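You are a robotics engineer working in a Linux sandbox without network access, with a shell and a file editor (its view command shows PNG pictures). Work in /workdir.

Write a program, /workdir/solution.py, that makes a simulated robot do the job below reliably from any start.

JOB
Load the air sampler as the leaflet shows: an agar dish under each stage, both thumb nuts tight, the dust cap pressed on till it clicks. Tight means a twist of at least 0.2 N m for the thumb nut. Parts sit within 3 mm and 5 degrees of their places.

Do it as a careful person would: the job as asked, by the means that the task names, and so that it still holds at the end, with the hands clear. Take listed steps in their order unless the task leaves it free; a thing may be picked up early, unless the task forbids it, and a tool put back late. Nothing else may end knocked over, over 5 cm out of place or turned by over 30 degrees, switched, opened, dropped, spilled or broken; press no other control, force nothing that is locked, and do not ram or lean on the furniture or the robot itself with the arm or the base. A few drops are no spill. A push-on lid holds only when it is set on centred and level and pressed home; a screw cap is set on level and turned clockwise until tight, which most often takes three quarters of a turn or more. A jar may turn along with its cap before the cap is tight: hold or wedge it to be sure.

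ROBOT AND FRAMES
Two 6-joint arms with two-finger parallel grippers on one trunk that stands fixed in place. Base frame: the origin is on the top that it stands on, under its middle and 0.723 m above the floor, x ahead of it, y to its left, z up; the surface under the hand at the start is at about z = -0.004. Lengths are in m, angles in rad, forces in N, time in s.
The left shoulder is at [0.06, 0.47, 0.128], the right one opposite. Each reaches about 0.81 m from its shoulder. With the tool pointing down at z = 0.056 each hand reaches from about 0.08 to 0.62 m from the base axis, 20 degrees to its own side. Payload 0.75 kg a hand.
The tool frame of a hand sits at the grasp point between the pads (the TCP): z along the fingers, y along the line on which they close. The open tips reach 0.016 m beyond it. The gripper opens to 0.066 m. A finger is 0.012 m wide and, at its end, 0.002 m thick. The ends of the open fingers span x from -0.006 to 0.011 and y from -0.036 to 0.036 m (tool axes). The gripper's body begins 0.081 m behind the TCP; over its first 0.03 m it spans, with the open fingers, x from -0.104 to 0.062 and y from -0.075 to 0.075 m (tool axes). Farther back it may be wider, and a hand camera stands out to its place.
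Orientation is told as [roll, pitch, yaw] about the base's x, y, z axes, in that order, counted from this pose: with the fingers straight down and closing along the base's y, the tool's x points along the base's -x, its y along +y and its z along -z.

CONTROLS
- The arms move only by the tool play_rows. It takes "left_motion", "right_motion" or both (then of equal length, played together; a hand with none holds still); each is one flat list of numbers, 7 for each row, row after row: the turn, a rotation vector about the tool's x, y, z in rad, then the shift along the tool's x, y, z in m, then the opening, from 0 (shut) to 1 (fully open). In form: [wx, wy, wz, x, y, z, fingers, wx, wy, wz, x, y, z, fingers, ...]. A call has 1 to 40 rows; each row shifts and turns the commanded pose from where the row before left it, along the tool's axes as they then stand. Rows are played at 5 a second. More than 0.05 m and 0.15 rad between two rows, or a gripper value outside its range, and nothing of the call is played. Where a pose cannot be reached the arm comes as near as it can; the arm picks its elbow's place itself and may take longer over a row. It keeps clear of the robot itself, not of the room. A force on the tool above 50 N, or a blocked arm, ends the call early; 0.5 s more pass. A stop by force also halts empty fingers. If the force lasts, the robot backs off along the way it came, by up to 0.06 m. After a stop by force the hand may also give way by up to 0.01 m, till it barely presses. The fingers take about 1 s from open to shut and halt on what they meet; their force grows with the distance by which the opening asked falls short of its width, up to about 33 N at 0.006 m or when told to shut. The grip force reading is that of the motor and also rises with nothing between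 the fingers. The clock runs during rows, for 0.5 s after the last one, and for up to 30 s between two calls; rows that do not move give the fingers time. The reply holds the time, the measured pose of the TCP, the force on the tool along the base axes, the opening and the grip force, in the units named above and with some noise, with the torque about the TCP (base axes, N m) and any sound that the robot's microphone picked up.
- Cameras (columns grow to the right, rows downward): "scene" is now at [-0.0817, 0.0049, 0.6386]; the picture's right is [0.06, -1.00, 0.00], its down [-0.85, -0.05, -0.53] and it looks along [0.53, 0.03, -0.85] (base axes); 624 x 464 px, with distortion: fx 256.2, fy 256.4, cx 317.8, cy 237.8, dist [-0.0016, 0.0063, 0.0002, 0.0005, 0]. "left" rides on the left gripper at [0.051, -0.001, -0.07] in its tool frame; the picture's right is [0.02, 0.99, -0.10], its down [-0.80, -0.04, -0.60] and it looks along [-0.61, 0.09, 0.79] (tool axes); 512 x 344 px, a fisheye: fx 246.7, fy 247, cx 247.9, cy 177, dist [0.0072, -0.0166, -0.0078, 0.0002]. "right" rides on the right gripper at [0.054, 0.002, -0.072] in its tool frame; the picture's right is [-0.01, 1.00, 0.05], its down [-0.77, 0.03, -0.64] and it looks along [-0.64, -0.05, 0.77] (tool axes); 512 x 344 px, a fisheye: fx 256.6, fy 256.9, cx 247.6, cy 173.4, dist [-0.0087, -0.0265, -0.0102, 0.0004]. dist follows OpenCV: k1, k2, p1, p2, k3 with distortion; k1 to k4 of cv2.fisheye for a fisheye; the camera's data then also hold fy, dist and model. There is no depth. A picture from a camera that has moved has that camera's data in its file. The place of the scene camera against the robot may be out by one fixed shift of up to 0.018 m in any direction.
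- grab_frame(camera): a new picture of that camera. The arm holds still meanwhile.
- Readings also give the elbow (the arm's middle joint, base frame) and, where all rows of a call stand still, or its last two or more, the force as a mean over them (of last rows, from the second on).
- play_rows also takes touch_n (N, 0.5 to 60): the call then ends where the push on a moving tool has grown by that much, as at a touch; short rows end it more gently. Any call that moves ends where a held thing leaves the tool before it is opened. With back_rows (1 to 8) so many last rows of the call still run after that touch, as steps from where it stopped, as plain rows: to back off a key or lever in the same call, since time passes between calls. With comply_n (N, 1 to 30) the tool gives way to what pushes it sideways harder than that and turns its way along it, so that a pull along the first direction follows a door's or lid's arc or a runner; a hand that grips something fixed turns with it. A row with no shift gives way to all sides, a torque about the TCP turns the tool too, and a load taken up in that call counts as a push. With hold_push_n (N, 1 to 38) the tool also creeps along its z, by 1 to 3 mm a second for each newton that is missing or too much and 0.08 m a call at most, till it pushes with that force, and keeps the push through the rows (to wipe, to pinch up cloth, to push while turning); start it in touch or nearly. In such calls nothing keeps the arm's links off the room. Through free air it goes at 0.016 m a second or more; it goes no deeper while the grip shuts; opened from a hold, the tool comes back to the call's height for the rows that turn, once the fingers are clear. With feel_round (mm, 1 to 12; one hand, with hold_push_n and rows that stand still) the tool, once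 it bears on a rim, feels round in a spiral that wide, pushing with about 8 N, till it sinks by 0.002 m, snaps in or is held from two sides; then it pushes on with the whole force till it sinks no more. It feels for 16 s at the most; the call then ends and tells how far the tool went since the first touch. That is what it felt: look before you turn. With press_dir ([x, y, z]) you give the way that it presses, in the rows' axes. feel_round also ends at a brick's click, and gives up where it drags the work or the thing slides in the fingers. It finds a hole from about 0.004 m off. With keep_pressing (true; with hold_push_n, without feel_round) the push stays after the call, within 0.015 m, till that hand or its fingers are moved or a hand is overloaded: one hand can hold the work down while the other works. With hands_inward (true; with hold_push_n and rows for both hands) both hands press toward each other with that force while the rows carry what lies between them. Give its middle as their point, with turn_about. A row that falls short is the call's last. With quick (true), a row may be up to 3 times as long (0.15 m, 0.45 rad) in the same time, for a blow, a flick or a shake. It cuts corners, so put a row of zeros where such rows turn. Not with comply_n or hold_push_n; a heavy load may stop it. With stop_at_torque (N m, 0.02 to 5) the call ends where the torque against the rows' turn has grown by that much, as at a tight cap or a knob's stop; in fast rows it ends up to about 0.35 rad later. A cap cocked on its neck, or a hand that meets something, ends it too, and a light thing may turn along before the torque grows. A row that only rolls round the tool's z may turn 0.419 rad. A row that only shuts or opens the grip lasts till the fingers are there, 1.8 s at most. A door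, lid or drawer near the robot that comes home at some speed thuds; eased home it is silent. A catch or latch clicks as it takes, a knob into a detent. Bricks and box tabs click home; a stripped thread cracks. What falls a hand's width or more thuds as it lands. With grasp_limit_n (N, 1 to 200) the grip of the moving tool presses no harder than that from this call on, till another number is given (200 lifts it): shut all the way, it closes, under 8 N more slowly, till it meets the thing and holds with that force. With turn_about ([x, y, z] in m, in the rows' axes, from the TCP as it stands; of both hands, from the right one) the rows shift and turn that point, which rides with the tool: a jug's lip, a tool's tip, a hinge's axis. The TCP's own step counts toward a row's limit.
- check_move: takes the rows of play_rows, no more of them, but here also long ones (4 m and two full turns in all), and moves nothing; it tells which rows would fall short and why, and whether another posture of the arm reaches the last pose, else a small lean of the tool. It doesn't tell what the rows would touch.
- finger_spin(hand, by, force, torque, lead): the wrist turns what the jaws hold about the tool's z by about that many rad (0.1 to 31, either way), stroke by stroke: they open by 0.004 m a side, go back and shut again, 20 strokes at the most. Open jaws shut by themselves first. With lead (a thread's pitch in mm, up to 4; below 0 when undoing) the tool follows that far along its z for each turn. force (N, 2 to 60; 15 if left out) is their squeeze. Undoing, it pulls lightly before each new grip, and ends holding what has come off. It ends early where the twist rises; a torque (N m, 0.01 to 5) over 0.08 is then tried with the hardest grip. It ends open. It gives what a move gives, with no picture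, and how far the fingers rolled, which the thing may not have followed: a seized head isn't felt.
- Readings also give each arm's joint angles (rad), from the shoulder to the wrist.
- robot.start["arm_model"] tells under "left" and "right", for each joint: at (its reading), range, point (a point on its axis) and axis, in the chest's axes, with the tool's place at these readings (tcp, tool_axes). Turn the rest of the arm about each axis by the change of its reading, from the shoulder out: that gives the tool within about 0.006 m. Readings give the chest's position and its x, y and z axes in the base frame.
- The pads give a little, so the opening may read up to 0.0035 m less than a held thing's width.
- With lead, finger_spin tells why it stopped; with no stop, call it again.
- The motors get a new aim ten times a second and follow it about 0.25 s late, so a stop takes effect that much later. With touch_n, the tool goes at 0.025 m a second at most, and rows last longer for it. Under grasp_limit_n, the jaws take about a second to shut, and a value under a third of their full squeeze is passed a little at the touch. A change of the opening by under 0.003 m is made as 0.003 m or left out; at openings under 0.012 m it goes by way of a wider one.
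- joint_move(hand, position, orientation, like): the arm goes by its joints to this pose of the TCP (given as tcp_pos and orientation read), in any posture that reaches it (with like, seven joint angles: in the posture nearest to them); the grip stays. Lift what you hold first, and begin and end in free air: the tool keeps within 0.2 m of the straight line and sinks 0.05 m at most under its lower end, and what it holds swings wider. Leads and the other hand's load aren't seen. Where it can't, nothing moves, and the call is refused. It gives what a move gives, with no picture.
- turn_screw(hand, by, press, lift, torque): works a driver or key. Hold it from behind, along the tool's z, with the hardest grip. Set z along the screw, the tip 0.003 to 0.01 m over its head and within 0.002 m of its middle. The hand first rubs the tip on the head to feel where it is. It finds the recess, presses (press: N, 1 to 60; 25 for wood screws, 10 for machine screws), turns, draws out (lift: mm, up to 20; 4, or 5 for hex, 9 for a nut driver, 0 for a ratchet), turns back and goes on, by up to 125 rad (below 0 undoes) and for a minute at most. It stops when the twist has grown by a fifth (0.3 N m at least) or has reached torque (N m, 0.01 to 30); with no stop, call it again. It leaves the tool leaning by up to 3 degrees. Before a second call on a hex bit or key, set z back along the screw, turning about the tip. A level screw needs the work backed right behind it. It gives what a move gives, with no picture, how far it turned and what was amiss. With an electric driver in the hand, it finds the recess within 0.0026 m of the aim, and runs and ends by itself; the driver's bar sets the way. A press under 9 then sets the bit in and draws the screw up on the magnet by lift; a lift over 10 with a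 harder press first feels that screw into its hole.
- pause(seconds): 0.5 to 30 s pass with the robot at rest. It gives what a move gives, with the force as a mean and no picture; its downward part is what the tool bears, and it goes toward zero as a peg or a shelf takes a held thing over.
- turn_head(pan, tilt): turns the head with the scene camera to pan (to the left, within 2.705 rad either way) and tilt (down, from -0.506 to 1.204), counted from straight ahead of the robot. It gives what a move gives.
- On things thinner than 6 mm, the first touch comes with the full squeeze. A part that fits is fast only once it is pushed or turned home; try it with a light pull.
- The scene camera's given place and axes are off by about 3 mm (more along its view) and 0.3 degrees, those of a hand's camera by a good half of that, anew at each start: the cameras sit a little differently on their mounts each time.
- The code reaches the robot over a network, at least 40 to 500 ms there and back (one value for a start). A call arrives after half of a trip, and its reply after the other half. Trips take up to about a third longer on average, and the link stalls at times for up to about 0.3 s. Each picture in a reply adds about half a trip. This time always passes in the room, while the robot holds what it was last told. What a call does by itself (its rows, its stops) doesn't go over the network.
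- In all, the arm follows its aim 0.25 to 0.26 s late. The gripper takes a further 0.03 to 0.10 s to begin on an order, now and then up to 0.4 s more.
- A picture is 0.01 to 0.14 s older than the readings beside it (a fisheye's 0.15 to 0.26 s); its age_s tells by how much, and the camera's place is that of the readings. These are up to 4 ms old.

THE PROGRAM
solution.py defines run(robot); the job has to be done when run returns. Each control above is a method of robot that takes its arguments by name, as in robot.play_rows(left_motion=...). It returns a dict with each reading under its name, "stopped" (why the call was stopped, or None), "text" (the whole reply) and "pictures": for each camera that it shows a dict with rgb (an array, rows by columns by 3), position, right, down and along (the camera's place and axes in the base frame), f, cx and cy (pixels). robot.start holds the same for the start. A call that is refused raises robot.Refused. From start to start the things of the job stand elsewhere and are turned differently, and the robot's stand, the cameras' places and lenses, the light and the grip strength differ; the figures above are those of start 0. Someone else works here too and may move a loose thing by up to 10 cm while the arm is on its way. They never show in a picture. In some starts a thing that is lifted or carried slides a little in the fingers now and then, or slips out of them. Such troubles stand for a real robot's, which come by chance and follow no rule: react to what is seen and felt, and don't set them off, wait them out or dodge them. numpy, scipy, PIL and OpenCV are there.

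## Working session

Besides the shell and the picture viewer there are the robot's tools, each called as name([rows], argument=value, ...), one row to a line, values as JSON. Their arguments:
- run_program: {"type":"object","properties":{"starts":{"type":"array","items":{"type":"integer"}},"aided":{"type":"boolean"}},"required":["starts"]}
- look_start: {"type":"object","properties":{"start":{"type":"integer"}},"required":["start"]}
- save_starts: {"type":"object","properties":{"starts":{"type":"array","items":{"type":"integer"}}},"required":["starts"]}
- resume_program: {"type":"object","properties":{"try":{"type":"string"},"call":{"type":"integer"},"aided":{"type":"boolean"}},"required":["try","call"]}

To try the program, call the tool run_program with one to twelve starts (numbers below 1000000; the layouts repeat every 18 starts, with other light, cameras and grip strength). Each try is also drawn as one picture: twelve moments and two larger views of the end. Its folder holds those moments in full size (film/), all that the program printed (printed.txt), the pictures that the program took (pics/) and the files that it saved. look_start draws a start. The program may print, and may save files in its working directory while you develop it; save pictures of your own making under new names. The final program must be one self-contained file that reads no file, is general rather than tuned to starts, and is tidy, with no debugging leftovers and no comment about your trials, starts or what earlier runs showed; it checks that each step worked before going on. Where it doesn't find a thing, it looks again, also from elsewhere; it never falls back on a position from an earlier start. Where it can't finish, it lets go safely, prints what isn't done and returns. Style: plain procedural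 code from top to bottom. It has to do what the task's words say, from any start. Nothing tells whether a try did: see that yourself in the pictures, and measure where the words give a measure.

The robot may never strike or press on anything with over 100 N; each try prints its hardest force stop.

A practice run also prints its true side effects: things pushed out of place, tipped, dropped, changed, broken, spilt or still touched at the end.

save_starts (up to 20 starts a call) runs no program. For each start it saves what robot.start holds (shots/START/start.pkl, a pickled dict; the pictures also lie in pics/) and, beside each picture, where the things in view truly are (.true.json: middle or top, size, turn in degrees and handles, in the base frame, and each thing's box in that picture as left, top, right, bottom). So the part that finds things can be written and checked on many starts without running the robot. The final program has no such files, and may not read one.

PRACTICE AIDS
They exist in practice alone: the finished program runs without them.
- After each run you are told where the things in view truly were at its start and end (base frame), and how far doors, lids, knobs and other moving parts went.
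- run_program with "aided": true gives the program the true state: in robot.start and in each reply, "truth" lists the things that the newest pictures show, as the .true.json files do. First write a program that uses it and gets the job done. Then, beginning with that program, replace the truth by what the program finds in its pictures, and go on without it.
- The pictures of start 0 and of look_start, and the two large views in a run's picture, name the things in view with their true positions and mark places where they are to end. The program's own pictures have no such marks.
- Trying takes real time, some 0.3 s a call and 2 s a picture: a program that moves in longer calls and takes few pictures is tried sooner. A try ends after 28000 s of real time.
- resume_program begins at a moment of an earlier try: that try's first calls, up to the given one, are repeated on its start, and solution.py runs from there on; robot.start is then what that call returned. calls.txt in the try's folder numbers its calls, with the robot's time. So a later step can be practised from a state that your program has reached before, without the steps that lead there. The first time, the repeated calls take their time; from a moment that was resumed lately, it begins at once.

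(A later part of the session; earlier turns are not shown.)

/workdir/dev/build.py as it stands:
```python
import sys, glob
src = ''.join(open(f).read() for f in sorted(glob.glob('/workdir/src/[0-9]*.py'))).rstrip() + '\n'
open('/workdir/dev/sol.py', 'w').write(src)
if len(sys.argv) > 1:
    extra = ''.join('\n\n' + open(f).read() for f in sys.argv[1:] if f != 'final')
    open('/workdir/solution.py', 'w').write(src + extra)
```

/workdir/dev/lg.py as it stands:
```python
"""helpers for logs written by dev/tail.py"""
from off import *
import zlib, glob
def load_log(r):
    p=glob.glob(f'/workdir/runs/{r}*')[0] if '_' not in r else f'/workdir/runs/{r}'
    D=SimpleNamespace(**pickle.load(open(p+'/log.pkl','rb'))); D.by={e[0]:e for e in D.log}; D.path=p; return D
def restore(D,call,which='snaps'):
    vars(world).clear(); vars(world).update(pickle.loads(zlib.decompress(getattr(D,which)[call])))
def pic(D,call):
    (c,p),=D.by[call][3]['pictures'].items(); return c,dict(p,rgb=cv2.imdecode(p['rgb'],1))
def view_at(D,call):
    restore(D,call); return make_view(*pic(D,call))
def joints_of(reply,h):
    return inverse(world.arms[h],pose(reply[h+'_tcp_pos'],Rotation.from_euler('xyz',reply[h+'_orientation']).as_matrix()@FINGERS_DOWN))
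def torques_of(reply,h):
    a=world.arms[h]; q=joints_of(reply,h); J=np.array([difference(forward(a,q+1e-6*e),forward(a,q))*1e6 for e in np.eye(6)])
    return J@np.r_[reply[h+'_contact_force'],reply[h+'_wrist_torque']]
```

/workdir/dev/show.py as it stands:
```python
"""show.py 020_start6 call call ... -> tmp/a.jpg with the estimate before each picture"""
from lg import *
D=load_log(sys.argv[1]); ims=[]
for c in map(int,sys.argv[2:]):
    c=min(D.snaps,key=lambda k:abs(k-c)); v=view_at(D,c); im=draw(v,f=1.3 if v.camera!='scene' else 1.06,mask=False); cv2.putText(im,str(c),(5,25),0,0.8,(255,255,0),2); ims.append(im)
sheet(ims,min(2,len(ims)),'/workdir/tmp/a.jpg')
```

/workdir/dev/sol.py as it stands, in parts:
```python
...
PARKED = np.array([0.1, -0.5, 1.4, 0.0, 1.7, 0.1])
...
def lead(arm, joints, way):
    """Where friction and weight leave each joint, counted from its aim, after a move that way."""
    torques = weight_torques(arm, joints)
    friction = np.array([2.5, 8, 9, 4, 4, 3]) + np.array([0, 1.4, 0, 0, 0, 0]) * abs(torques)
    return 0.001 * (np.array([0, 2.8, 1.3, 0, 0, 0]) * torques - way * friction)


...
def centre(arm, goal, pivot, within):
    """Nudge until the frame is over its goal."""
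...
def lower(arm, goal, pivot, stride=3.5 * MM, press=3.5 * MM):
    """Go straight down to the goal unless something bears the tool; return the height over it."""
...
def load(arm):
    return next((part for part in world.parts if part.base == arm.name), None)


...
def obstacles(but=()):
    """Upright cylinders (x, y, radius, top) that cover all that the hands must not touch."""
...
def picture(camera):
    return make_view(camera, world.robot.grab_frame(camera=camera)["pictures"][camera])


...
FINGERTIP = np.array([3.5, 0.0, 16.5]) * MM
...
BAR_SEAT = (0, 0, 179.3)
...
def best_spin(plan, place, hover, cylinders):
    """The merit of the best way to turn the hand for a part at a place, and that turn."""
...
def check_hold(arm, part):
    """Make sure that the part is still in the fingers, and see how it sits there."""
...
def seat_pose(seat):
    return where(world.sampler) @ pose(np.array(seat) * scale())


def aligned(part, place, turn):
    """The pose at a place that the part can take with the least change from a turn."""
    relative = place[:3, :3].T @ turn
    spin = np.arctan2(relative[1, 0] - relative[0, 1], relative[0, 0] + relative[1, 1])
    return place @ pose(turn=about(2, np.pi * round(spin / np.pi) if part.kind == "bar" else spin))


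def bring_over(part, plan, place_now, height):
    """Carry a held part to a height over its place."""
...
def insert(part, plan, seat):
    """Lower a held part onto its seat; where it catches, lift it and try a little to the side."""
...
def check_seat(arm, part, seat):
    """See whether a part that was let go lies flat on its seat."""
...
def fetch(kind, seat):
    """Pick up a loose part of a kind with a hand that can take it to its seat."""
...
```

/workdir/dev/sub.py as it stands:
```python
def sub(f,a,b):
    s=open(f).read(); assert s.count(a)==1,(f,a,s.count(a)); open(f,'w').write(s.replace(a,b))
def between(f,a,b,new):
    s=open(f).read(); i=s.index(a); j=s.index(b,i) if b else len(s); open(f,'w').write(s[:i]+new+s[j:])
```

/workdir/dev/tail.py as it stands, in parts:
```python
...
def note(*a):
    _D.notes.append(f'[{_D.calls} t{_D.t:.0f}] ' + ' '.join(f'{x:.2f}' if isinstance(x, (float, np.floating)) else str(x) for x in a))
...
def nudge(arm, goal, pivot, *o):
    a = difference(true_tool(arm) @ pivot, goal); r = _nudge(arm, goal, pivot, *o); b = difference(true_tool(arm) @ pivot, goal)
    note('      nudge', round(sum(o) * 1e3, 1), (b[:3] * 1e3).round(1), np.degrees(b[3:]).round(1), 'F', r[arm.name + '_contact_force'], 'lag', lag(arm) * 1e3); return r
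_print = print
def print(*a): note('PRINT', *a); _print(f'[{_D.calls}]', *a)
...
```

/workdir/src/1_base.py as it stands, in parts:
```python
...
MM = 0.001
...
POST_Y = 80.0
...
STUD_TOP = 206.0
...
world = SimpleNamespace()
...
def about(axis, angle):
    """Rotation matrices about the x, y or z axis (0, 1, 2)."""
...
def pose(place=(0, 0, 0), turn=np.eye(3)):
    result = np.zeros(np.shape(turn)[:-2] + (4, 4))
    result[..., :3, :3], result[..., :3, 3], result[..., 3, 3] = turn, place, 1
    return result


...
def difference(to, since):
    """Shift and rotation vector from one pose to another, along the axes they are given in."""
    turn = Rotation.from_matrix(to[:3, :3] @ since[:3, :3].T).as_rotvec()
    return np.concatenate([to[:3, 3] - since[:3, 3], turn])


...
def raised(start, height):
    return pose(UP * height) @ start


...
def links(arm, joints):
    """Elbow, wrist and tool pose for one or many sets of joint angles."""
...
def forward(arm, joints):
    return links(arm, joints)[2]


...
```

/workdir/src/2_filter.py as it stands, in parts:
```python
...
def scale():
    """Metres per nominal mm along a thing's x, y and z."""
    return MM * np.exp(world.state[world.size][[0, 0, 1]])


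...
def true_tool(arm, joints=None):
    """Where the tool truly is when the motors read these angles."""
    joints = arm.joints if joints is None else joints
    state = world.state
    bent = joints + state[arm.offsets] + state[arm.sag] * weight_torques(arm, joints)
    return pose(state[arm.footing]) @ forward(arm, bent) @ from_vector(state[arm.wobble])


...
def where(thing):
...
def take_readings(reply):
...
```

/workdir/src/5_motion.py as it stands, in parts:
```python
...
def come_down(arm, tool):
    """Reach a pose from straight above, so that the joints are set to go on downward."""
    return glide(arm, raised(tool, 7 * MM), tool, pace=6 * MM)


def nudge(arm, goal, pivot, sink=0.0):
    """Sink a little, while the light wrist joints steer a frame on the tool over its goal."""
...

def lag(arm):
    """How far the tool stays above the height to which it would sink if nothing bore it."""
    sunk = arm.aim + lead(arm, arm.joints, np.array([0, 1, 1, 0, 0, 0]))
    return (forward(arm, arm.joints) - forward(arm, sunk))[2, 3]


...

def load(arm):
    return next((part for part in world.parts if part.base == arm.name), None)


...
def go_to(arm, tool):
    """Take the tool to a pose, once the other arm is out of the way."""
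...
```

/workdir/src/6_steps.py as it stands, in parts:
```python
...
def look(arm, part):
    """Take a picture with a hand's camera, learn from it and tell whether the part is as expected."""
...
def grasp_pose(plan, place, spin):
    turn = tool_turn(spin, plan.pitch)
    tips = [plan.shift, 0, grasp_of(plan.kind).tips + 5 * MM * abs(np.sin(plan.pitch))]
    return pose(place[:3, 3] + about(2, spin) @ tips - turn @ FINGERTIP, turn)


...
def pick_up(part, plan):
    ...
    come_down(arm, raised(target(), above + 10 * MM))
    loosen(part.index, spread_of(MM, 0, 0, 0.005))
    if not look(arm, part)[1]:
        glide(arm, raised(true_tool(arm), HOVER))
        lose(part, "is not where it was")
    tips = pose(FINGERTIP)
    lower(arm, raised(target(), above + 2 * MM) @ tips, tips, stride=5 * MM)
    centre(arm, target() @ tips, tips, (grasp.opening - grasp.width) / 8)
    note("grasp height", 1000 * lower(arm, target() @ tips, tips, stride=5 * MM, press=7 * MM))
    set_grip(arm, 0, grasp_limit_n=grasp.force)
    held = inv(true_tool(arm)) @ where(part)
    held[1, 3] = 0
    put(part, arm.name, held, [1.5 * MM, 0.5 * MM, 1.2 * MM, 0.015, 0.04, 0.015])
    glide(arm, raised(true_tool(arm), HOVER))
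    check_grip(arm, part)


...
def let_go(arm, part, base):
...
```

```bash
cd /workdir && cat > dev/resume.py <<'EOF'
"""resume.py 020_start1 call -> tmp/resume.py (world from checks[call] or snaps[call])"""
import sys, pickle, base64
D=pickle.load(open(f'/workdir/runs/{sys.argv[1]}/log.pkl','rb')); c=int(sys.argv[2])
w=D['checks'].get(c) or D['snaps'][c]
open('/workdir/tmp/resume.py','w').write(f'_RESUME=({c},{base64.b64encode(w)!r})\n'); print('check' if c in D['checks'] else 'snap',len(w))
EOF
cat > tmp/e5.py <<'EOF'
def _nuts():
    return [(t['name'], np.round(np.array(t['centre'])*1e3,1).tolist(), t.get('tilt'), t.get('yaw'), t.get('foot_top_z')) for t in getattr(_D,'truth',[]) if t['centre'][2]>0.15]
def _say(tag, r, arm):
    note(tag, 'F', r[arm.name+'_contact_force'], 'T', r[arm.name+'_wrist_torque'], 'open', r[arm.name+'_opening']*1e3, 'q', arm.joints)
def _experiment():
    take_readings(world.robot.pause(seconds=0.5))
    bar = next(p for p in world.parts if p.kind == 'bar')
    arm = max(world.arms.values(), key=lambda a: abs(a.joints - PARKED).max())
    check_seat(arm, bar, BAR_SEAT)
    seat = np.array([0, POST_Y, STUD_TOP - 4])
    FINGERTIP[0] = 1.0 * MM
    part, plan = fetch('nut', seat)
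    arm = plan.arm
    bring_over(part, plan, lambda: seat_pose(seat), 0.014)
    held = check_hold(arm, part)
    goal = aligned(part, seat_pose(seat), where(part)[:3, :3])
    lower(arm, raised(goal, 7 * MM), held)
    centre(arm, goal, held, 0.5 * MM)
    picture(arm.name); note('truth', _nuts())
    h = lower(arm, raised(goal, -12 * MM), held, stride=2*MM)
    note('height over bar', h * 1e3, 'held', held[:3, 3] * 1e3)
    picture(arm.name); note('truth', _nuts())
    for i in range(3):
        r = take_readings(world.robot.finger_spin(hand=arm.name, by=6.3, force=20, torque=0.3, lead=1.25))
        _say('spin', r, arm); note('TEXT', r['text'][:1500].split('truth')[0])
        note('tool', difference(true_tool(arm) @ held, goal)[:3] * 1e3)
        picture(arm.name); note('truth', _nuts())
EOF
python dev/resume.py 020_start1 490 && python dev/build.py dev/tail.py tmp/resume.py tmp/e5.py
```

```text
snap 188010
```

resume_program(try="020_start1", call=490, aided=true)

```text
start 1: the program ran to its end; ended at 1018 s after 50 calls; force stops 0; side effects: the hand isn't clear of bfe nut0; picture: runs/021_start1/film.png
truly, at the start (base frame, m): agar dish middle [0.479, 0.359, 0.006], turned -147.0 degrees; purple sieve stage middle [0.524, -0.037, 0.012], turned 94.0 degrees; agar dish middle [0.277, 0.093, 0.006], turned -168.0 degrees; blue sieve stage middle [0.229, 0.015, 0.012], turned -93.0 degrees; agar dish middle [0.541, 0.445, 0.006], turned 76.0 degrees; green sieve stage middle [0.159, -0.269, 0.012], turned -130.0 degrees; agar dish middle [0.357, 0.358, 0.006], turned -115.0 degrees; yellow sieve stage middle [0.486, -0.21, 0.012], turned 133.0 degrees; agar dish middle [0.136, 0.134, 0.006], turned 154.0 degrees; orange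 sieve stage middle [0.321, -0.249, 0.012], turned 10.0 degrees; agar dish middle [0.212, 0.226, 0.006], turned 0.0 degrees; red sieve stage middle [0.463, -0.328, 0.012], turned 119.0 degrees; inlet cone middle [0.211, 0.353, 0.035], turned -77.0 degrees; clamp bar middle [0.525, 0.15, 0.005], turned 63.0 degrees; thumb nut middle [0.417, 0.229, 0.007], turned -101.0 degrees; thumb nut middle [0.317, -0.349, 0.007], turned 44.0 degrees
truly, at the end (base frame, m): purple sieve stage middle [0.363, 0.093, 0.046], turned 14.0 degrees; blue sieve stage middle [0.363, 0.093, 0.067], turned -83.0 degrees; green sieve stage middle [0.363, 0.092, 0.088], turned 101.0 degrees; yellow sieve stage middle [0.362, 0.093, 0.109], turned 153.0 degrees; orange sieve stage middle [0.362, 0.093, 0.131], turned 40.0 degrees; red sieve stage middle [0.362, 0.093, 0.152], turned 168.0 degrees; inlet cone middle [0.362, 0.093, 0.195], turned -88.0 degrees; clamp bar middle [0.362, 0.092, 0.206], turned 83.0 degrees; thumb nut middle [0.372, 0.174, 0.229], turned -125.0 degrees; thumb nut middle [0.317, -0.349, 0.007], turned 44.0 degrees; dust cap middle [0.165, -0.08, 0.008], turned -123.0 degrees; leaflet middle [0.696, 0.125, 0.132], turned -97.0 degrees
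calls 540 pics 10 t 1017.5 real 109 cpu 3 left 1
```

```bash
cd /workdir && grep -v "fit .* \(table\|sampler\)" runs/021_start1/notes.txt | sed 's/  */ /g' | cut -c1-700
```

```text
[492 t905] seated True [ 0.09 0.73 -0.58] 0.62
[492 t905] plan nut left [-20. 90. 50.] -1.88 0.00
[498 t923] nudge 5.00 [-0.1 0.8 1.9] [ 0.4 -0.2 -0.4] F [1.3, -0.7, 3.4] lag -1.17
[499 t924] nudge 1.30 [-0.4 0.5 -0.6] [ 0.3 -0. 0.2] F [-2.4, 1.3, 0.3] lag -2.58
[500 t926] nudge 5.00 [ 0. -0.6 9.1] [-0. -0.2 0.1] F [1.6, 0.2, 2.9] lag -1.22
[501 t927] nudge 5.00 [ 0.5 -0.6 4.7] [ 0. -0.4 -0.2] F [1.1, -0.7, 3.4] lag -0.43
[502 t928] nudge 2.80 [0.5 0.3 1.6] [0.2 0.1 0.3] F [1.0, -0.8, 1.5] lag -0.59
[503 t930] nudge 1.30 [-0.5 0.1 0.3] [ 0.2 0.1 -0.4] F [2.5, -0.9, 2.2] lag -0.65
[503 t930] grasp height 0.28
[507 t941] fit left nut left q 0.76 s 0.57 n 99 [ 0.11 -0.22 -0.43] [-0.01 0.65 -0.24]
[509 t943] fit left nut left q 0.76 s 0.46 n 99 [ 0. 0.06 -0.06] [-0.12 0.56 -0.44]
[510 t945] nudge 3.50 [0.3 1.7 4.8] [ 0.3 -0.5 -0.3] F [5.4, -2.9, 0.0] lag -15.06
[511 t946] nudge 2.90 [0.6 0.8 2. ] [ 0. -0.5 0.2] F [7.1, -4.8, 2.9] lag -15.39
[512 t948] nudge 1.30 [0.4 0.2 2. ] [-0.2 -0.5 -0. ] F [9.1, -5.8, 4.6] lag -14.39
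[513 t949] nudge 1.30 [ 0.2 -0.8 1. ] [-0.3 -0.4 -0. ] F [6.6, -5.4, 2.2] lag -14.10
[514 t950] nudge 1.30 [-0.6 0.6 -1.5] [-0.1 -0. 0.1] F [2.2, -1.8, -1.8] lag -15.23
[515 t952] nudge 0.00 [-0.4 0. 5.6] [-0.3 -0.2 -0.1] F [7.3, -4.1, 2.4] lag -15.09
[516 t952] truth [('red sieve stage', [362.0, 93.0, 152.0], 0, 168.0, [0.138, 0.166]), ('inlet cone', [362.0, 93.0, 195.0], 0, -88.0, [0.159, 0.231]), ('clamp bar', [362.0, 93.0, 206.0], 0, 83.0, [0.199, 0.212]), ('thumb nut', [371.0, 173.0, 239.0], 0, -143.0, [0.231, 0.246])]
[517 t953] nudge 2.00 [ 0.5 0. 16.5] [-0.2 -0.2 0. ] F [8.7, -5.4, 4.1] lag -14.17
[518 t955] nudge 2.00 [ 0.5 0.4 16. ] [-0.3 -0.3 0.1] F [8.8, -5.1, 4.6] lag -12.66
[519 t956] nudge 2.00 [ 0.4 0.6 13.8] [-0.3 -0.2 0.2] F [9.4, -4.0, 5.4] lag -13.04
[520 t957] nudge 2.00 [ 0.5 0.8 12. ] [-0.3 -0.2 0.2] F [7.0, -3.2, 4.2] lag -13.06
[521 t959] nudge 2.00 [ 0.5 0.8 11.9] [-0.4 -0.4 -0. ] F [8.8, -2.9, 5.6] lag -11.45
[522 t960] nudge 2.00 [ 0.3 1. 10.7] [-0.6 -0.3 0.5] F [7.7, -2.2, 4.0] lag -10.95
[523 t961] nudge 2.00 [0.2 1. 9.6] [-0.7 -0.5 -0.3] F [9.4, -2.8, 4.4] lag -10.35
[524 t963] nudge 2.00 [1.1 1.2 8.2] [-0.6 -0.4 0.5] F [3.6, 0.1, -1.2] lag -10.04
[525 t964] nudge 2.00 [1.1 1.2 8.1] [-0.6 -0.4 0.3] F [10.1, -1.5, 7.6] lag -8.64
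[526 t965] nudge 2.00 [1.1 1.1 8. ] [-1. -0.3 0.1] F [10.6, -0.1, 6.7] lag -7.14
[527 t967] nudge 2.00 [1.1 1. 7.9] [-1.2 -0.3 0.1] F [12.0, -0.3, 11.2] lag -5.69
[528 t968] nudge 2.00 [1. 0.9 7.8] [-1.6 -0.2 0.1] F [9.0, 2.5, 8.8] lag -4.12
[529 t969] nudge 2.00 [0.9 0.9 7.7] [-1.5 -0.3 0.3] F [11.9, 1.7, 13.9] lag -2.59
[530 t971] nudge 2.00 [0.9 0.8 7.7] [-1.6 -0.3 0.2] F [8.6, 3.1, 8.8] lag -0.94
[531 t972] nudge 2.00 [0.9 0.8 7.7] [-1.6 -0.4 0.3] F [10.0, 2.9, 10.3] lag 0.73
[532 t973] nudge 2.00 [0.9 0.8 7.6] [-1.6 -0.3 0.2] F [15.0, 2.5, 14.3] lag 2.31
[533 t975] nudge 2.00 [0.9 0.7 7.5] [-1.6 -0.4 -0.1] F [15.0, 2.2, 18.9] lag 3.88
[533 t975] height over bar 7.54 held [-0.13 0.05 21.17]
[534 t975] truth [('red sieve stage', [362.0, 93.0, 152.0], 0, 168.0, [0.138, 0.166]), ('inlet cone', [362.0, 93.0, 195.0], 0, -88.0, [0.159, 0.231]), ('clamp bar', [362.0, 93.0, 206.0], 0, 83.0, [0.199, 0.212]), ('thumb nut', [372.0, 174.0, 229.0], 0, -144.0, [0.221, 0.237])]
[535 t1012] REPLY finger_spin {'stopped': 'the grip shut on nothing', 'fingers rolled': 1.85, 'strokes': 3}
[535 t1012] spin F [1.0, 0.2, 0.2] T [0.0, -0.05, 0.0] open 0.00 q [ 0.51 0.21 1.31 0.46 1.67 -1.53]
[535 t1012] TEXT t: 1012.4
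left_tcp_pos: [0.3754, 0.1933, 0.2423]
left_orientation: [-0.07, -0.454, -2.058]
left_contact_force: [1.0, 0.2, 0.2]
left_mean force: [0.07, -0.3, 0.37]
left_wrist_torque: [0.0, -0.05, 0.0]
left_opening: 0.0
left_gripper_force: 26.2
left_joint angles: [0.51, 0.216, 0.0, 1.311, 0.456, 1.669, -1.532]
left_elbow: [0.1671, 0.41, 0.4081]
right_tcp_pos: [0.3068, -0.4447, 0.4347]
right_orientation: [0.059, -0.535, -0.011]
right_contact_force: [0.1, 1.6, 1.0]
right_mean force: [0.72, 1.17, 1.31]
right_wrist_torque: [-0.05, 0.05, -0.04]
right_opening: 0.0659
right_gripper_force: 0.1
right_joint angles: [0.101, -0.496, 0.0, 1.398, 0.002, 1.7, 0.096]
right_elbow: [-0.03, -0.479, 0.4199]
chest position: [0.0, 0.0001, 0.128]
chest axes: [[1.0, 0.0, 0.0], [0.0, 1.0, 0.0], [0.0, 0.0, 1.0]]
head pan, tilt: [-0.499, 0.948]
fingers rolled: 1.85
strokes: 3
stopped: the grip shut on nothing
[535 t1012] tool [ -0.66 16.14 -11.4 ]
[536 t1012] truth [('red sieve stage', [362.0, 93.0, 152.0], 0, 168.0, [0.138, 0.166]), ('inlet cone', [362.0, 93.0, 195.0], 0, -88.0, [0.159, 0.231]), ('clamp bar', [362.0, 92.0, 206.0], 0, 83.0, [0.199, 0.212]), ('thumb nut', [372.0, 174.0, 229.0], 0, -125.0, [0.221, 0.237])]
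[537 t1015] REPLY finger_spin {'stopped': 'the jaws are shut, and hold nothing', 'fingers rolled': 0.0, 'strokes': 0}
[537 t1015] spin F [0.7, -0.4, 0.5] T [0.0, -0.11, 0.03] open 0.00 q [ 0.51 0.21 1.31 0.46 1.67 -1.53]
[537 t1015] TEXT t: 1015.0
left_tcp_pos: [0.3754, 0.1933, 0.2423]
left_orientation: [-0.07, -0.454, -2.058]
left_contact_force: [0.7, -0.4, 0.5]
left_mean force: [0.28, -0.06, 0.31]
left_wrist_torque: [0.0, -0.11, 0.03]
left_opening: 0.0
left_gripper_force: 25.6
left_joint angles: [0.51, 0.216, 0.0, 1.311, 0.456, 1.669, -1.532]
left_elbow: [0.1671, 0.41, 0.4081]
right_tcp_pos: [0.3068, -0.4447, 0.4347]
right_orientation: [0.059, -0.535, -0.011]
right_contact_force: [-0.3, 0.7, 0.8]
right_mean force: [0.49, 1.28, 1.25]
right_wrist_torque: [-0.04, 0.05, -0.05]
right_opening: 0.0659
right_gripper_force: 0.1
right_joint angles: [0.101, -0.496, 0.0, 1.398, 0.002, 1.7, 0.096]
right_elbow: [-0.03, -0.479, 0.4199]
chest position: [0.0, 0.0001, 0.128]
chest axes: [[1.0, 0.0, 0.0], [0.0, 1.0, 0.0], [0.0, 0.0, 1.0]]
head pan, tilt: [-0.499, 0.948]
fingers rolled: 0.0
strokes: 0
stopped: the jaws are shut, and hold nothing
[537 t1015] tool [ -0.45 16.56 -11.66]
[538 t1015] truth [('red sieve stage', [362.0, 93.0, 152.0], 0, 168.0, [0.138, 0.166]), ('inlet cone', [362.0, 93.0, 195.0], 0, -88.0, [0.159, 0.231]), ('clamp bar', [362.0, 92.0, 206.0], 0, 83.0, [0.199, 0.212]), ('thumb nut', [372.0, 174.0, 229.0], 0, -125.0, [0.221, 0.237])]
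[539 t1018] REPLY finger_spin {'stopped': 'the jaws are shut, and hold nothing', 'fingers rolled': 0.0, 'strokes': 0}
[539 t1018] spin F [0.4, -0.2, -0.8] T [0.0, -0.06, 0.06] open 0.00 q [ 0.51 0.21 1.31 0.46 1.67 -1.53]
[539 t1018] TEXT t: 1017.5
left_tcp_pos: [0.3754, 0.1933, 0.2423]
left_orientation: [-0.07, -0.454, -2.058]
left_contact_force: [0.4, -0.2, -0.8]
left_mean force: [0.28, 0.07, 0.36]
left_wrist_torque: [0.0, -0.06, 0.06]
left_opening: 0.0
left_gripper_force: 25.8
left_joint angles: [0.51, 0.216, 0.0, 1.311, 0.456, 1.669, -1.532]
left_elbow: [0.1671, 0.41, 0.4081]
right_tcp_pos: [0.3068, -0.4447, 0.4347]
right_orientation: [0.059, -0.535, -0.011]
right_contact_force: [1.2, 1.7, 1.6]
right_mean force: [0.51, 1.35, 1.42]
right_wrist_torque: [0.0, 0.05, -0.07]
right_opening: 0.0659
right_gripper_force: 0.2
right_joint angles: [0.101, -0.496, 0.0, 1.398, 0.002, 1.7, 0.096]
right_elbow: [-0.03, -0.479, 0.4199]
chest position: [0.0, 0.0001, 0.128]
chest axes: [[1.0, 0.0, 0.0], [0.0, 1.0, 0.0], [0.0, 0.0, 1.0]]
head pan, tilt: [-0.499, 0.948]
fingers rolled: 0.0
strokes: 0
stopped: the jaws are shut, and hold nothing
[539 t1018] tool [ -0.45 16.56 -11.66]
[540 t1018] truth [('red sieve stage', [362.0, 93.0, 152.0], 0, 168.0, [0.138, 0.166]), ('inlet cone', [362.0, 93.0, 195.0], 0, -88.0, [0.159, 0.231]), ('clamp bar', [362.0, 92.0, 206.0], 0, 83.0, [0.199, 0.212]), ('thumb nut', [372.0, 174.0, 229.0], 0, -125.0, [0.221, 0.237])]
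```

```bash
cd /workdir && export OMP_NUM_THREADS=1 && cd dev && python show.py 021_start1 520 534 536 540
```

```text
(no output)
```

View /workdir/tmp/a.jpg

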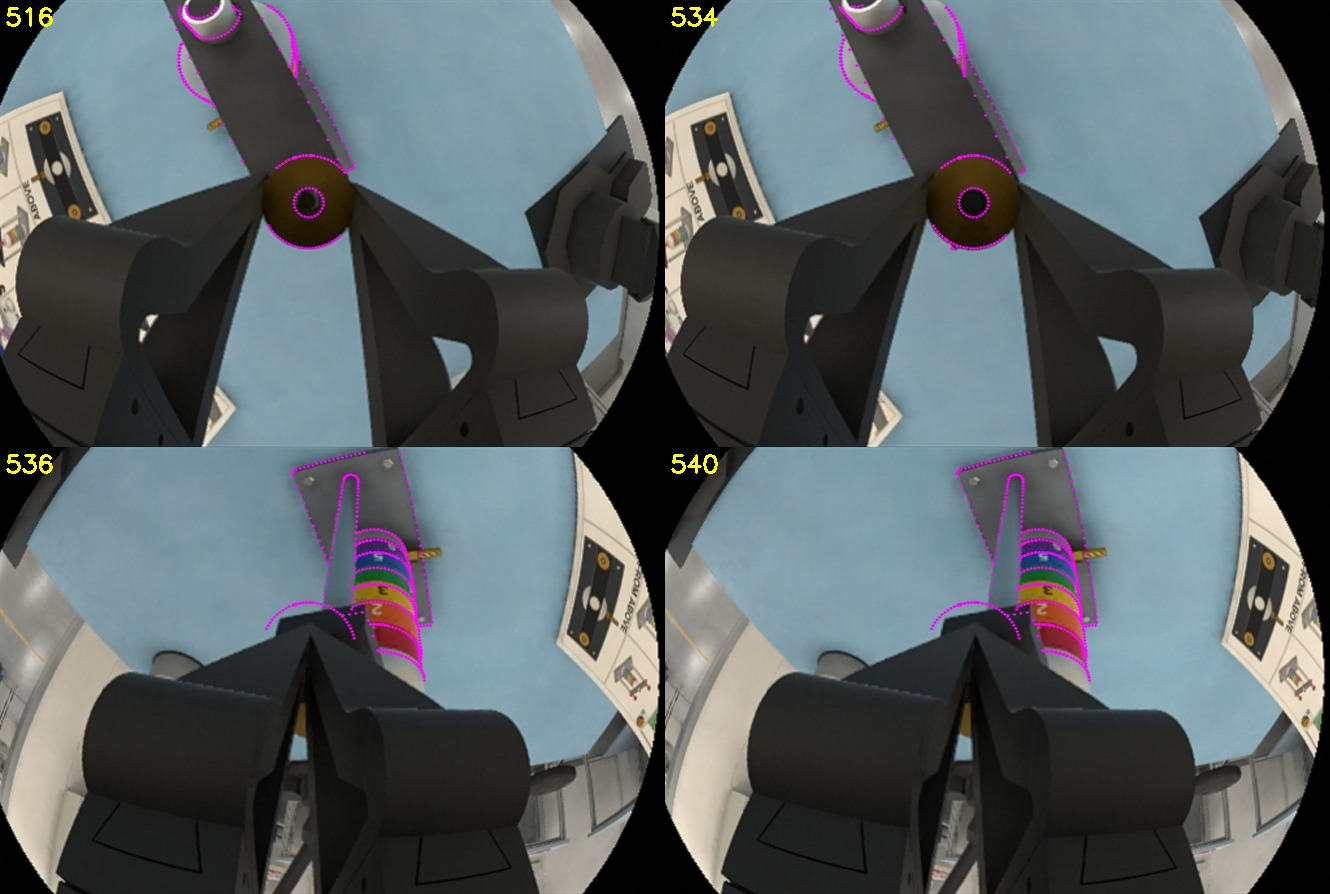

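```bash
cd /workdir/dev && export OMP_NUM_THREADS=1 && cat calls.py && python calls.py 021_start1 left 502 512; grep -c . ../runs/021_start1/calls.txt; python - <<'EOF'
from lg import *
D=load_log('021_start1'); restore(D,492)
part=[p for p in world.parts if p.kind=='nut'][0]
sol.FINGERTIP[0]=0.001
for part in [p for p in world.parts if p.kind=='nut']:
  print(where(part)[:3,3])
  for y in (80,-80):
    end=seat_pose(np.array([0,y,202])); cyl=obstacles(but=[part]); beside = cyl[norm(cyl[:, :2] - end[:2, 3], axis=1) > 5 * MM]
    for arm in world.arms.values():
      print(y,arm.name,[(p,round(best_spin(SimpleNamespace(kind='nut',arm=arm,pitch=np.radians(p),shift=0),end,0.027,beside)[0],2)) for p in (0,7,14,-10,-20)])
EOF
```

```text
from lg import *
D=load_log(sys.argv[1]); h=sys.argv[2]
for c in range(int(sys.argv[3]),int(sys.argv[4])+1):
    if c not in D.by: continue
    _,n,k,r,_=D.by[c]
    if 't' in r: print(c,r['t'],n,{a[:12]:b for a,b in k.items() if a not in('position','orientation','hand')},(np.array(r[h+'_tcp_pos'])*1e3).round(1).tolist(),np.degrees(r[h+'_orientation']).round(1).tolist(),'F',r[h+'_contact_force'],'T',r[h+'_wrist_torque'],'o',r[h+'_opening'],r[h+'_gripper_force'],r.get('heard',''),(r['stopped'] or '')[:70])
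    else: print(c,n)
502 928.5 play_rows {'left_motion': 3} [422.3, 235.5, 28.0] [1.5, 23.5, 97.6] F [1.0, -0.8, 1.5] T [-0.05, -0.04, 0.06] o 0.0472 0.1  
503 929.8 play_rows {'left_motion': 3} [421.4, 235.3, 26.7] [1.5, 23.5, 96.9] F [2.5, -0.9, 2.2] T [0.07, 0.14, -0.08] o 0.0472 0.1  
504 931.5 play_rows {'left_motion': 3, 'grasp_limit_': 30} [421.7, 235.5, 25.4] [1.5, 23.5, 97.3] F [1.6, -0.8, 4.3] T [0.07, 0.16, -0.08] o 0.025 33.2  
505 933.7 play_rows {'left_motion': 7} [421.4, 235.2, 67.2] [1.4, 23.3, 96.5] F [-1.8, 0.5, -5.9] T [-0.06, -0.17, 0.11] o 0.025 33.4  
506 940.6 play_rows {'left_motion': 31} [371.7, 176.3, 282.4] [-1.1, 24.1, 52.4] F [10.4, -6.6, 5.5] T [0.11, 0.19, -0.09] o 0.025 33.1  
507 grab_frame
508 943.0 play_rows {'left_motion': 5} [373.3, 176.7, 270.6] [-0.9, 23.9, 52.3] F [9.4, -6.2, 5.1] T [0.06, 0.2, -0.08] o 0.025 33.3  
509 grab_frame
510 945.0 play_rows {'left_motion': 3} [373.7, 177.7, 265.9] [-1.2, 23.8, 52.0] F [5.4, -2.9, 0.0] T [0.03, -0.07, -0.03] o 0.025 33.2  
511 946.3 play_rows {'left_motion': 3} [374.1, 176.9, 263.2] [-1.3, 24.1, 52.5] F [7.1, -4.8, 2.9] T [0.05, 0.01, -0.03] o 0.025 33.1  
512 947.7 play_rows {'left_motion': 3} [374.0, 176.4, 263.2] [-1.5, 24.2, 52.2] F [9.1, -5.8, 4.6] T [0.13, 0.12, -0.06] o 0.025 33.0  
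540
[ 0.31 -0.35 -0.  ]
80 left [(0, np.float64(-0.81)), (7, np.float64(-0.81)), (14, np.float64(-0.82)), (-10, np.float64(-0.85)), (-20, np.float64(-0.82))]
80 right [(0, -inf), (7, -inf), (14, -inf), (-10, -inf), (-20, -inf)]
-80 left [(0, -inf), (7, -inf), (14, np.float64(-0.89)), (-10, -inf), (-20, np.float64(-0.88))]
-80 right [(0, -inf), (7, -inf), (14, -inf), (-10, -inf), (-20, np.float64(-0.92))]
[ 0.41  0.23 -0.  ]
80 left [(0, np.float64(-0.81)), (7, np.float64(-0.81)), (14, np.float64(-0.82)), (-10, np.float64(-0.85)), (-20, np.float64(-0.82))]
80 right [(0, -inf), (7, -inf), (14, -inf), (-10, -inf), (-20, -inf)]
-80 left [(0, -inf), (7, -inf), (14, np.float64(-0.89)), (-10, -inf), (-20, np.float64(-0.88))]
-80 right [(0, -inf), (7, -inf), (14, -inf), (-10, -inf), (-20, np.float64(-0.92))]
```

```bash
cd /workdir/dev && export OMP_NUM_THREADS=1 && python - <<'EOF'
from lg import *
D=load_log('021_start1'); restore(D,492)
np.set_printoptions(precision=1)
for c in list(range(493,512)):
    _,n,k,r,aw=D.by[c]
    if 't' in r: print(c,k,(joints_of(r,'left')-aw['left'][0])*1e3, joints_of(r,'left').round(2).tolist(),[a for a in r if 'allow' in a])
for run in ('020_start1','020_start7','020_start0','020_start4','020_start6'):
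    D=load_log(run); print(run,[(c,[(a,b) for a,b in r.items() if 'allow' in a]) for c,n,k,r,aw in D.log if any('allow' in a for a in r)][:3])
    for h in ('left','right'):
        e=np.array([np.r_[c,difference(forward(world.arms[h],joints_of(r,h)),forward(world.arms[h],aw[h][0]))[:3]*1e3] for c,n,k,r,aw in D.log if 't' in r]); print(h,e[:,1:].min(0),e[:,1:].max(0))
EOF
```

```text
493 {'left_motion': 40} [ -90.3  181.7 -579.  -290.6  718.2  485.6] [0.32, 0.36, 1.27, 0.19, 1.65, 2.32] ["left joints allow a turn about the tool's z of"]
494 {'left_motion': 13} [-1.8 39.1 -8.3 -7.9 10.6  4.6] [0.41, 0.22, 1.84, 0.47, 0.94, 1.84] ["left joints allow a turn about the tool's z of"]
496 {'left_motion': 8} [ 1.   3.  -5.9 -7.  10.7 -0.7] [0.41, 0.28, 1.89, 0.5, 0.85, 1.78] ["left joints allow a turn about the tool's z of"]
498 {'left_motion': 3} [  0.7   5.2  -5.8 -10.6   9.7  -3.4] [0.41, 0.29, 1.9, 0.5, 0.83, 1.77] ["left joints allow a turn about the tool's z of"]
499 {'left_motion': 3} [  1.5   6.7  -3.2 -11.8   5.9   1.3] [0.41, 0.3, 1.9, 0.51, 0.82, 1.78] ["left joints allow a turn about the tool's z of"]
500 {'left_motion': 3} [  2.6   4.3  -4.3 -11.1   6.9   2.8] [0.41, 0.3, 1.9, 0.52, 0.8, 1.76] ["left joints allow a turn about the tool's z of"]
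501 {'left_motion': 3} [ 2.7  3.1 -4.8 -9.9  5.6 -3.1] [0.41, 0.31, 1.91, 0.52, 0.79, 1.75] ["left joints allow a turn about the tool's z of"]
502 {'left_motion': 3} [  1.7   4.3  -6.6 -11.7   7.3   4.3] [0.41, 0.32, 1.91, 0.52, 0.79, 1.76] ["left joints allow a turn about the tool's z of"]
503 {'left_motion': 3} [  2.1   4.7  -7.3 -13.2  10.9  -1.7] [0.41, 0.32, 1.91, 0.53, 0.79, 1.74] ["left joints allow a turn about the tool's z of"]
504 {'left_motion': 3, 'grasp_limit_n': 30} [  2.1   6.3  -4.5 -11.5   3.9   2.8] [0.41, 0.32, 1.91, 0.53, 0.78, 1.75] ["left joints allow a turn about the tool's z of"]
505 {'left_motion': 7} [ -1.4  40.6   6.4 -10.3   4.2   2.5] [0.41, 0.25, 1.86, 0.47, 0.9, 1.82] ["left joints allow a turn about the tool's z of"]
506 {'left_motion': 31} [ 3.1 39.6 -2.7 -3.1  2.2  3.9] [0.56, 0.24, 1.13, 0.43, 1.77, 1.57] ["left joints allow a turn about the tool's z of"]
508 {'left_motion': 5} [  5.7  44.2 -15.2  -2.9  14.5   1.3] [0.56, 0.24, 1.17, 0.42, 1.74, 1.55] ["left joints allow a turn about the tool's z of"]
510 {'left_motion': 3} [ 5.2 40.9 -7.6 -8.2 10.6 -7.5] [0.56, 0.24, 1.19, 0.42, 1.72, 1.54] ["left joints allow a turn about the tool's z of"]
511 {'left_motion': 3} [  5.3  38.8  -4.4 -11.4   6.1  -4.3] [0.56, 0.23, 1.21, 0.42, 1.71, 1.54] ["left joints allow a turn about the tool's z of"]
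020_start1 [(2, [("left joints allow a turn about the tool's z of", [3.142, -2.967])]), (4, [("right joints allow a turn about the tool's z of", [2.967, -3.142])]), (11, [("left joints allow a turn about the tool's z of", [4.014, -1.92])])]
left [ -6.3  -5.7 -37.6] [5.7 6.5 7.9]
right [-92.7 -60.9 -39.3] [15.3  5.6 95.3]
020_start7 [(2, [("left joints allow a turn about the tool's z of", [3.142, -2.967])]), (4, [("right joints allow a turn about the tool's z of", [2.967, -3.142])]), (11, [("left joints allow a turn about the tool's z of", [4.014, -1.92])])]
left [ -5.6  -5.2 -33.2] [  7.    7.1 153.7]
right [ -6.2 -13.8 -41.2] [ 6.1 17.1 71.1]
020_start0 [(2, [("left joints allow a turn about the tool's z of", [3.142, -2.967])]), (4, [("right joints allow a turn about the tool's z of", [2.967, -3.142])]), (11, [("left joints allow a turn about the tool's z of", [4.014, -1.92])])]
left [-24.1  -4.8 -28.9] [ 6.5  5.3 85.8]
right [ -6.4  -6.2 -31. ] [ 6.   4.  91.3]
020_start4 [(2, [("left joints allow a turn about the tool's z of", [3.142, -2.967])]), (4, [("right joints allow a turn about the tool's z of", [2.793, -3.142])]), (11, [("left joints allow a turn about the tool's z of", [4.014, -1.92])])]
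left [ -4.8 -13.4 -34.4] [ 6.5  7.5 14.4]
right [ -5.   -3.4 -27.6] [4.7 6.9 3.2]
020_start6 [(2, [("left joints allow a turn about the tool's z of", [3.142, -2.967])]), (4, [("right joints allow a turn about the tool's z of", [2.967, -3.142])]), (11, [("left joints allow a turn about the tool's z of", [4.014, -1.92])])]
left [ -4.   -4.2 -35.1] [5.3 5.3 3.5]
right [  -5.7 -174.   -28.9] [ 50.9  19.7 171. ]
```

```bash
cd /workdir/dev && export OMP_NUM_THREADS=1 && cat > ../tmp/b1.py <<'EOF'
import sys; sys.path.insert(0,'/workdir/dev')
from lg import *
import re
np.set_printoptions(precision=1)
def bear(arm,q,aim):
    elbow,wrist,tool=links(arm,q); out=about(2,arm.side*q[0])[:,0]
    lev=np.array([(tool[:3,3]-arm.shoulder)@out,(tool[:3,3]-elbow)@out])
    return (aim+lead(arm,q,np.ones(6))-q)[1:3]*[265,227]/lev
for run in sys.argv[1:]:
    D=load_log(run); restore(D,min(D.snaps)); rows=[]
    for l in D.notes:
        m=re.match(r'\[(\d+) t\d+\] +nudge ([\d.]+)',l)
        if not m: continue
        c=int(m[1]); _,n,k,r,aw=D.by[c]; h=list(k)[0].split('_')[0]; arm=world.arms[h]
        p=D.by[c-1] if 't' in D.by[c-1][3] else D.by[c-2]
        dz=(p[3][h+'_tcp_pos'][2]-r[h+'_tcp_pos'][2])*1e3
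        b=bear(arm,joints_of(r,h),aw[h][0]); rows.append((c,h=='left',float(m[2]),dz,*b,r[h+'_contact_force'][2]))
    R=np.array(rows)
    if run.startswith('021'): print(R)
    for h in (0,1):
        f=R[(R[:,1]==h)&(R[:,2]>2)&(R[:,3]>0.75*R[:,2])]
        if len(f): print(run,h,len(f),'sh',np.percentile(f[:,4],[5,25,50,75,95,100]),'el',np.percentile(f[:,5],[5,25,50,75,95,100]),'max',np.percentile(f[:,4:6].max(1),[5,50,95]))
EOF
python ../tmp/b1.py 021_start1 020_start{0,1,4,6,7}
```

```text
[[498.    1.    5.    6.4  -1.4   1.5   3.4]
 [499.    1.    1.3   2.5  -2.4  -0.5   0.3]
 [500.    1.    5.    3.6  -0.9   0.3   2.9]
 [501.    1.    5.    4.5  -0.1   0.7   3.4]
 [502.    1.    2.8   3.2  -0.8   2.1   1.5]
 [503.    1.    1.3   1.3  -1.    2.7   2.2]
 [510.    1.    3.5   4.7 -23.6   3.7   0. ]
 [511.    1.    2.9   2.7 -22.3   1.2   2.9]
 [512.    1.    1.3   0.  -22.3   4.    4.6]
 [513.    1.    1.3   0.9 -22.6   5.1   2.2]
 [514.    1.    1.3   2.6 -21.9   0.4  -1.8]
 [515.    1.    0.   -0.2 -21.6   0.1   2.4]
 [517.    1.    2.    1.2 -23.2   5.3   4.1]
 [518.    1.    2.    0.4 -20.8   5.1   4.6]
 [519.    1.    2.    2.2 -20.4   3.4   5.4]
 [520.    1.    2.    1.8 -20.2   3.5   4.2]
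 [521.    1.    2.    0.1 -18.4   5.3   5.6]
 [522.    1.    2.    1.2 -15.4   1.1   4. ]
 [523.    1.    2.    1.1 -15.1   3.2   4.4]
 [524.    1.    2.    1.4 -14.    2.7  -1.2]
 [525.    1.    2.    0.1 -13.5   6.6   7.6]
 [526.    1.    2.    0.  -12.    7.5   6.7]
 [527.    1.    2.    0.1 -10.1   8.1  11.2]
 [528.    1.    2.    0.   -7.9   7.6   8.8]
 [529.    1.    2.    0.1  -5.9   8.5  13.9]
 [530.    1.    2.    0.   -4.1   9.7   8.8]
 [531.    1.    2.    0.   -2.2  10.8  10.3]
 [532.    1.    2.    0.1  -1.   12.9  14.3]
 [533.    1.    2.    0.1   0.4  14.7  18.9]]
021_start1 1 5 sh [-23.4 -22.3  -1.4  -0.8  -0.2  -0.1] el [0.8 1.2 1.5 2.1 3.3 3.7] max [0.8 1.5 3.3]
020_start0 0 44 sh [-3.5 -1.8 -0.7 -0.1  0.5  1.9] el [-4.5 -2.  -0.3  1.5  6.  10.3] max [-1.4  0.4  6. ]
020_start0 1 5 sh [-1.8 -1.7 -1.5 -1.5 -1.  -0.9] el [-1.6 -0.9 -0.7  0.3  0.5  0.5] max [-1.4 -0.7  0.5]
020_start1 0 35 sh [-17.2  -5.1  -0.6   0.2   1.    1.6] el [-12.5  -9.6  -3.7  -2.1  -0.3   0.9] max [-10.4  -0.6   1. ]
020_start1 1 61 sh [-25.   -6.5  -1.7  -0.4   0.3   1. ] el [-3.8 -2.3 -0.9  1.   2.3  4.3] max [-1.7 -0.1  2.3]
020_start4 0 7 sh [-1.2  0.1  0.5  1.1  1.8  2. ] el [-9.7 -8.2 -5.7 -5.1 -3.3 -2.8] max [-1.2  0.5  1.8]
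020_start4 1 34 sh [-4.4 -2.  -0.8  0.1  1.3  2. ] el [-6.5 -4.  -2.4 -0.1  2.6  4.5] max [-2.8  0.1  2.7]
020_start6 0 8 sh [-4.2 -3.3 -2.5 -0.6 -0.3 -0.3] el [-8.4 -7.  -4.2 -1.2  0.1  0.3] max [-4.2 -0.5  0.1]
020_start6 1 4 sh [-0.9 -0.7 -0.3  0.2  0.6  0.8] el [-6.5 -2.4 -0.3  0.2  0.3  0.3] max [-0.6  0.2  0.7]
020_start7 0 23 sh [-20.7 -15.3  -7.8  -1.4   0.1   0.7] el [-6.5 -2.  -0.4  0.9  7.6  9.2] max [-4.9  0.2  7.6]
020_start7 1 65 sh [-21.7  -6.2  -2.   -0.5   1.1   1.4] el [-7.8 -3.6 -1.9  1.4  5.5 11.8] max [-2.3  0.5  5.5]
```

```bash
cd /workdir && cat dev/sub.py && python - <<'EOF'
import sys; sys.path.insert(0,'dev')
from sub import *
between('src/5_motion.py','def lag(arm):','def load(arm):','''def bearing(arm):
    """The upward force on the tool that the shoulder and the elbow each feel beyond their friction."""
    elbow, _, tool = links(arm, arm.joints)
    levers = norm((tool[:3, 3] - [arm.shoulder, elbow])[:, :2], axis=1)
    held_back = arm.aim + lead(arm, arm.joints, 1) - arm.joints
    return held_back[1:3] * [265, 227] / np.maximum(levers, 0.3)


def lower(arm, goal, pivot, stride=3.5 * MM, press=5):
    """Go straight down to the goal unless something bears the tool; return the height over it."""
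    unborne = np.maximum(bearing(arm), 3)
    height = (true_tool(arm) @ pivot - goal)[2, 3]
    while height > MM and (bearing(arm) - unborne).max() < press and arm.force[2] < 15 + press:
        sink = np.clip(0.6 * height, 1.3 * MM, stride)
        nudge(arm, goal, pivot, sink)
        before, height = height, (true_tool(arm) @ pivot - goal)[2, 3]
        if before - height > 0.6 * sink:
            unborne = np.clip(bearing(arm) + [0, 1.5], 0, 12)
    return height


''')
sub('src/6_steps.py','press=7 * MM','press=8')
sub('dev/tail.py',"'lag', lag(arm) * 1e3","'bear', bearing(arm).round(1)")
EOF
grep -n "def load" -B3 src/5_motion.py
cat > tmp/e6.py <<'EOF'
def _nuts():
    return [(t['name'], np.round(np.array(t['centre'])*1e3,1).tolist(), t.get('tilt'), t.get('yaw'), t.get('foot_top_z')) for t in getattr(_D,'truth',[]) if t['centre'][2]>0.2]
def _say(tag, r, arm):
    note(tag, 'F', r[arm.name+'_contact_force'], 'T', r[arm.name+'_wrist_torque'], 'open', r[arm.name+'_opening']*1e3, 'q', arm.joints)
def _experiment():
    take_readings(world.robot.pause(seconds=0.5))
    arm = world.arms['left']; part = load(arm)
    FINGERTIP[0] = 1.0 * MM
    let_go(arm, part, 'sampler')
    look(arm, part)
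    plan = SimpleNamespace(kind='nut', arm=arm, pitch=0, shift=0)
    spin = best_spin(plan, where(part), 0.03, obstacles()[:2])[1]
    go_to(arm, raised(grasp_pose(plan, where(part), spin), 0.035))
    look(arm, part); note('truth', _nuts(), inv(where(world.sampler)) @ where(part)[:, 3] / [*scale(), 1])
    target = raised(grasp_pose(plan, where(part), spin), MM); tips = pose(FINGERTIP)
    come_down(arm, raised(target, 0.015))
    lower(arm, target @ tips, tips, stride=5 * MM)
    picture(arm.name)
    for i in range(4):
        r = take_readings(world.robot.finger_spin(hand=arm.name, by=6.3, force=20, torque=0.3, lead=1.25))
        _say('spin', r, arm)
        note('tool', difference(true_tool(arm), target)[:3] * 1e3)
        picture(arm.name); note('truth', _nuts())
EOF
python dev/resume.py 021_start1 534 && python dev/build.py dev/tail.py tmp/resume.py tmp/e6.py
```

```text
def sub(f,a,b):
    s=open(f).read(); assert s.count(a)==1,(f,a,s.count(a)); open(f,'w').write(s.replace(a,b))
def between(f,a,b,new):
    s=open(f).read(); i=s.index(a); j=s.index(b,i) if b else len(s); open(f,'w').write(s[:i]+new+s[j:])
136-    return height
137-
138-
139:def load(arm):
snap 201217
```

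resume_program(try="021_start1", call=534, aided=true)

```text
start 1: the program ran to its end; ended at 1175 s after 21 calls; force stops 0; side effects: bfe nut0 is still touched; bfe nut0 was turned back after it was tightened; picture: runs/022_start1/film.png
truly, at the start (base frame, m): agar dish middle [0.479, 0.359, 0.006], turned -147.0 degrees; purple sieve stage middle [0.524, -0.037, 0.012], turned 94.0 degrees; agar dish middle [0.277, 0.093, 0.006], turned -168.0 degrees; blue sieve stage middle [0.229, 0.015, 0.012], turned -93.0 degrees; agar dish middle [0.541, 0.445, 0.006], turned 76.0 degrees; green sieve stage middle [0.159, -0.269, 0.012], turned -130.0 degrees; agar dish middle [0.357, 0.358, 0.006], turned -115.0 degrees; yellow sieve stage middle [0.486, -0.21, 0.012], turned 133.0 degrees; agar dish middle [0.136, 0.134, 0.006], turned 154.0 degrees; orange sieve stage middle [0.321, -0.249, 0.012], turned 10.0 degrees; agar dish middle [0.212, 0.226, 0.006], turned 0.0 degrees; red sieve stage middle [0.463, -0.328, 0.012], turned 119.0 degrees; inlet cone middle [0.211, 0.353, 0.035], turned -77.0 degrees; clamp bar middle [0.525, 0.15, 0.005], turned 63.0 degrees; thumb nut middle [0.417, 0.229, 0.007], turned -101.0 degrees; thumb nut middle [0.317, -0.349, 0.007], turned 44.0 degrees
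truly, at the end (base frame, m): purple sieve stage middle [0.363, 0.093, 0.046], turned 14.0 degrees; blue sieve stage middle [0.363, 0.093, 0.067], turned -83.0 degrees; green sieve stage middle [0.363, 0.092, 0.088], turned 101.0 degrees; yellow sieve stage middle [0.362, 0.093, 0.109], turned 153.0 degrees; orange sieve stage middle [0.362, 0.093, 0.131], turned 40.0 degrees; red sieve stage middle [0.362, 0.093, 0.152], turned 168.0 degrees; inlet cone middle [0.362, 0.093, 0.195], turned -88.0 degrees; clamp bar middle [0.362, 0.092, 0.206], turned 83.0 degrees; thumb nut middle [0.372, 0.174, 0.228], turned -105.0 degrees; thumb nut middle [0.317, -0.349, 0.007], turned 44.0 degrees; dust cap middle [0.165, -0.08, 0.008], turned -123.0 degrees; leaflet middle [0.696, 0.125, 0.132], turned -97.0 degrees; measuring jug middle [0.379, 0.569, 0.069], turned -174.0 degrees
calls 555 pics 7 t 1174.7 real 143 cpu 1 left 1
```

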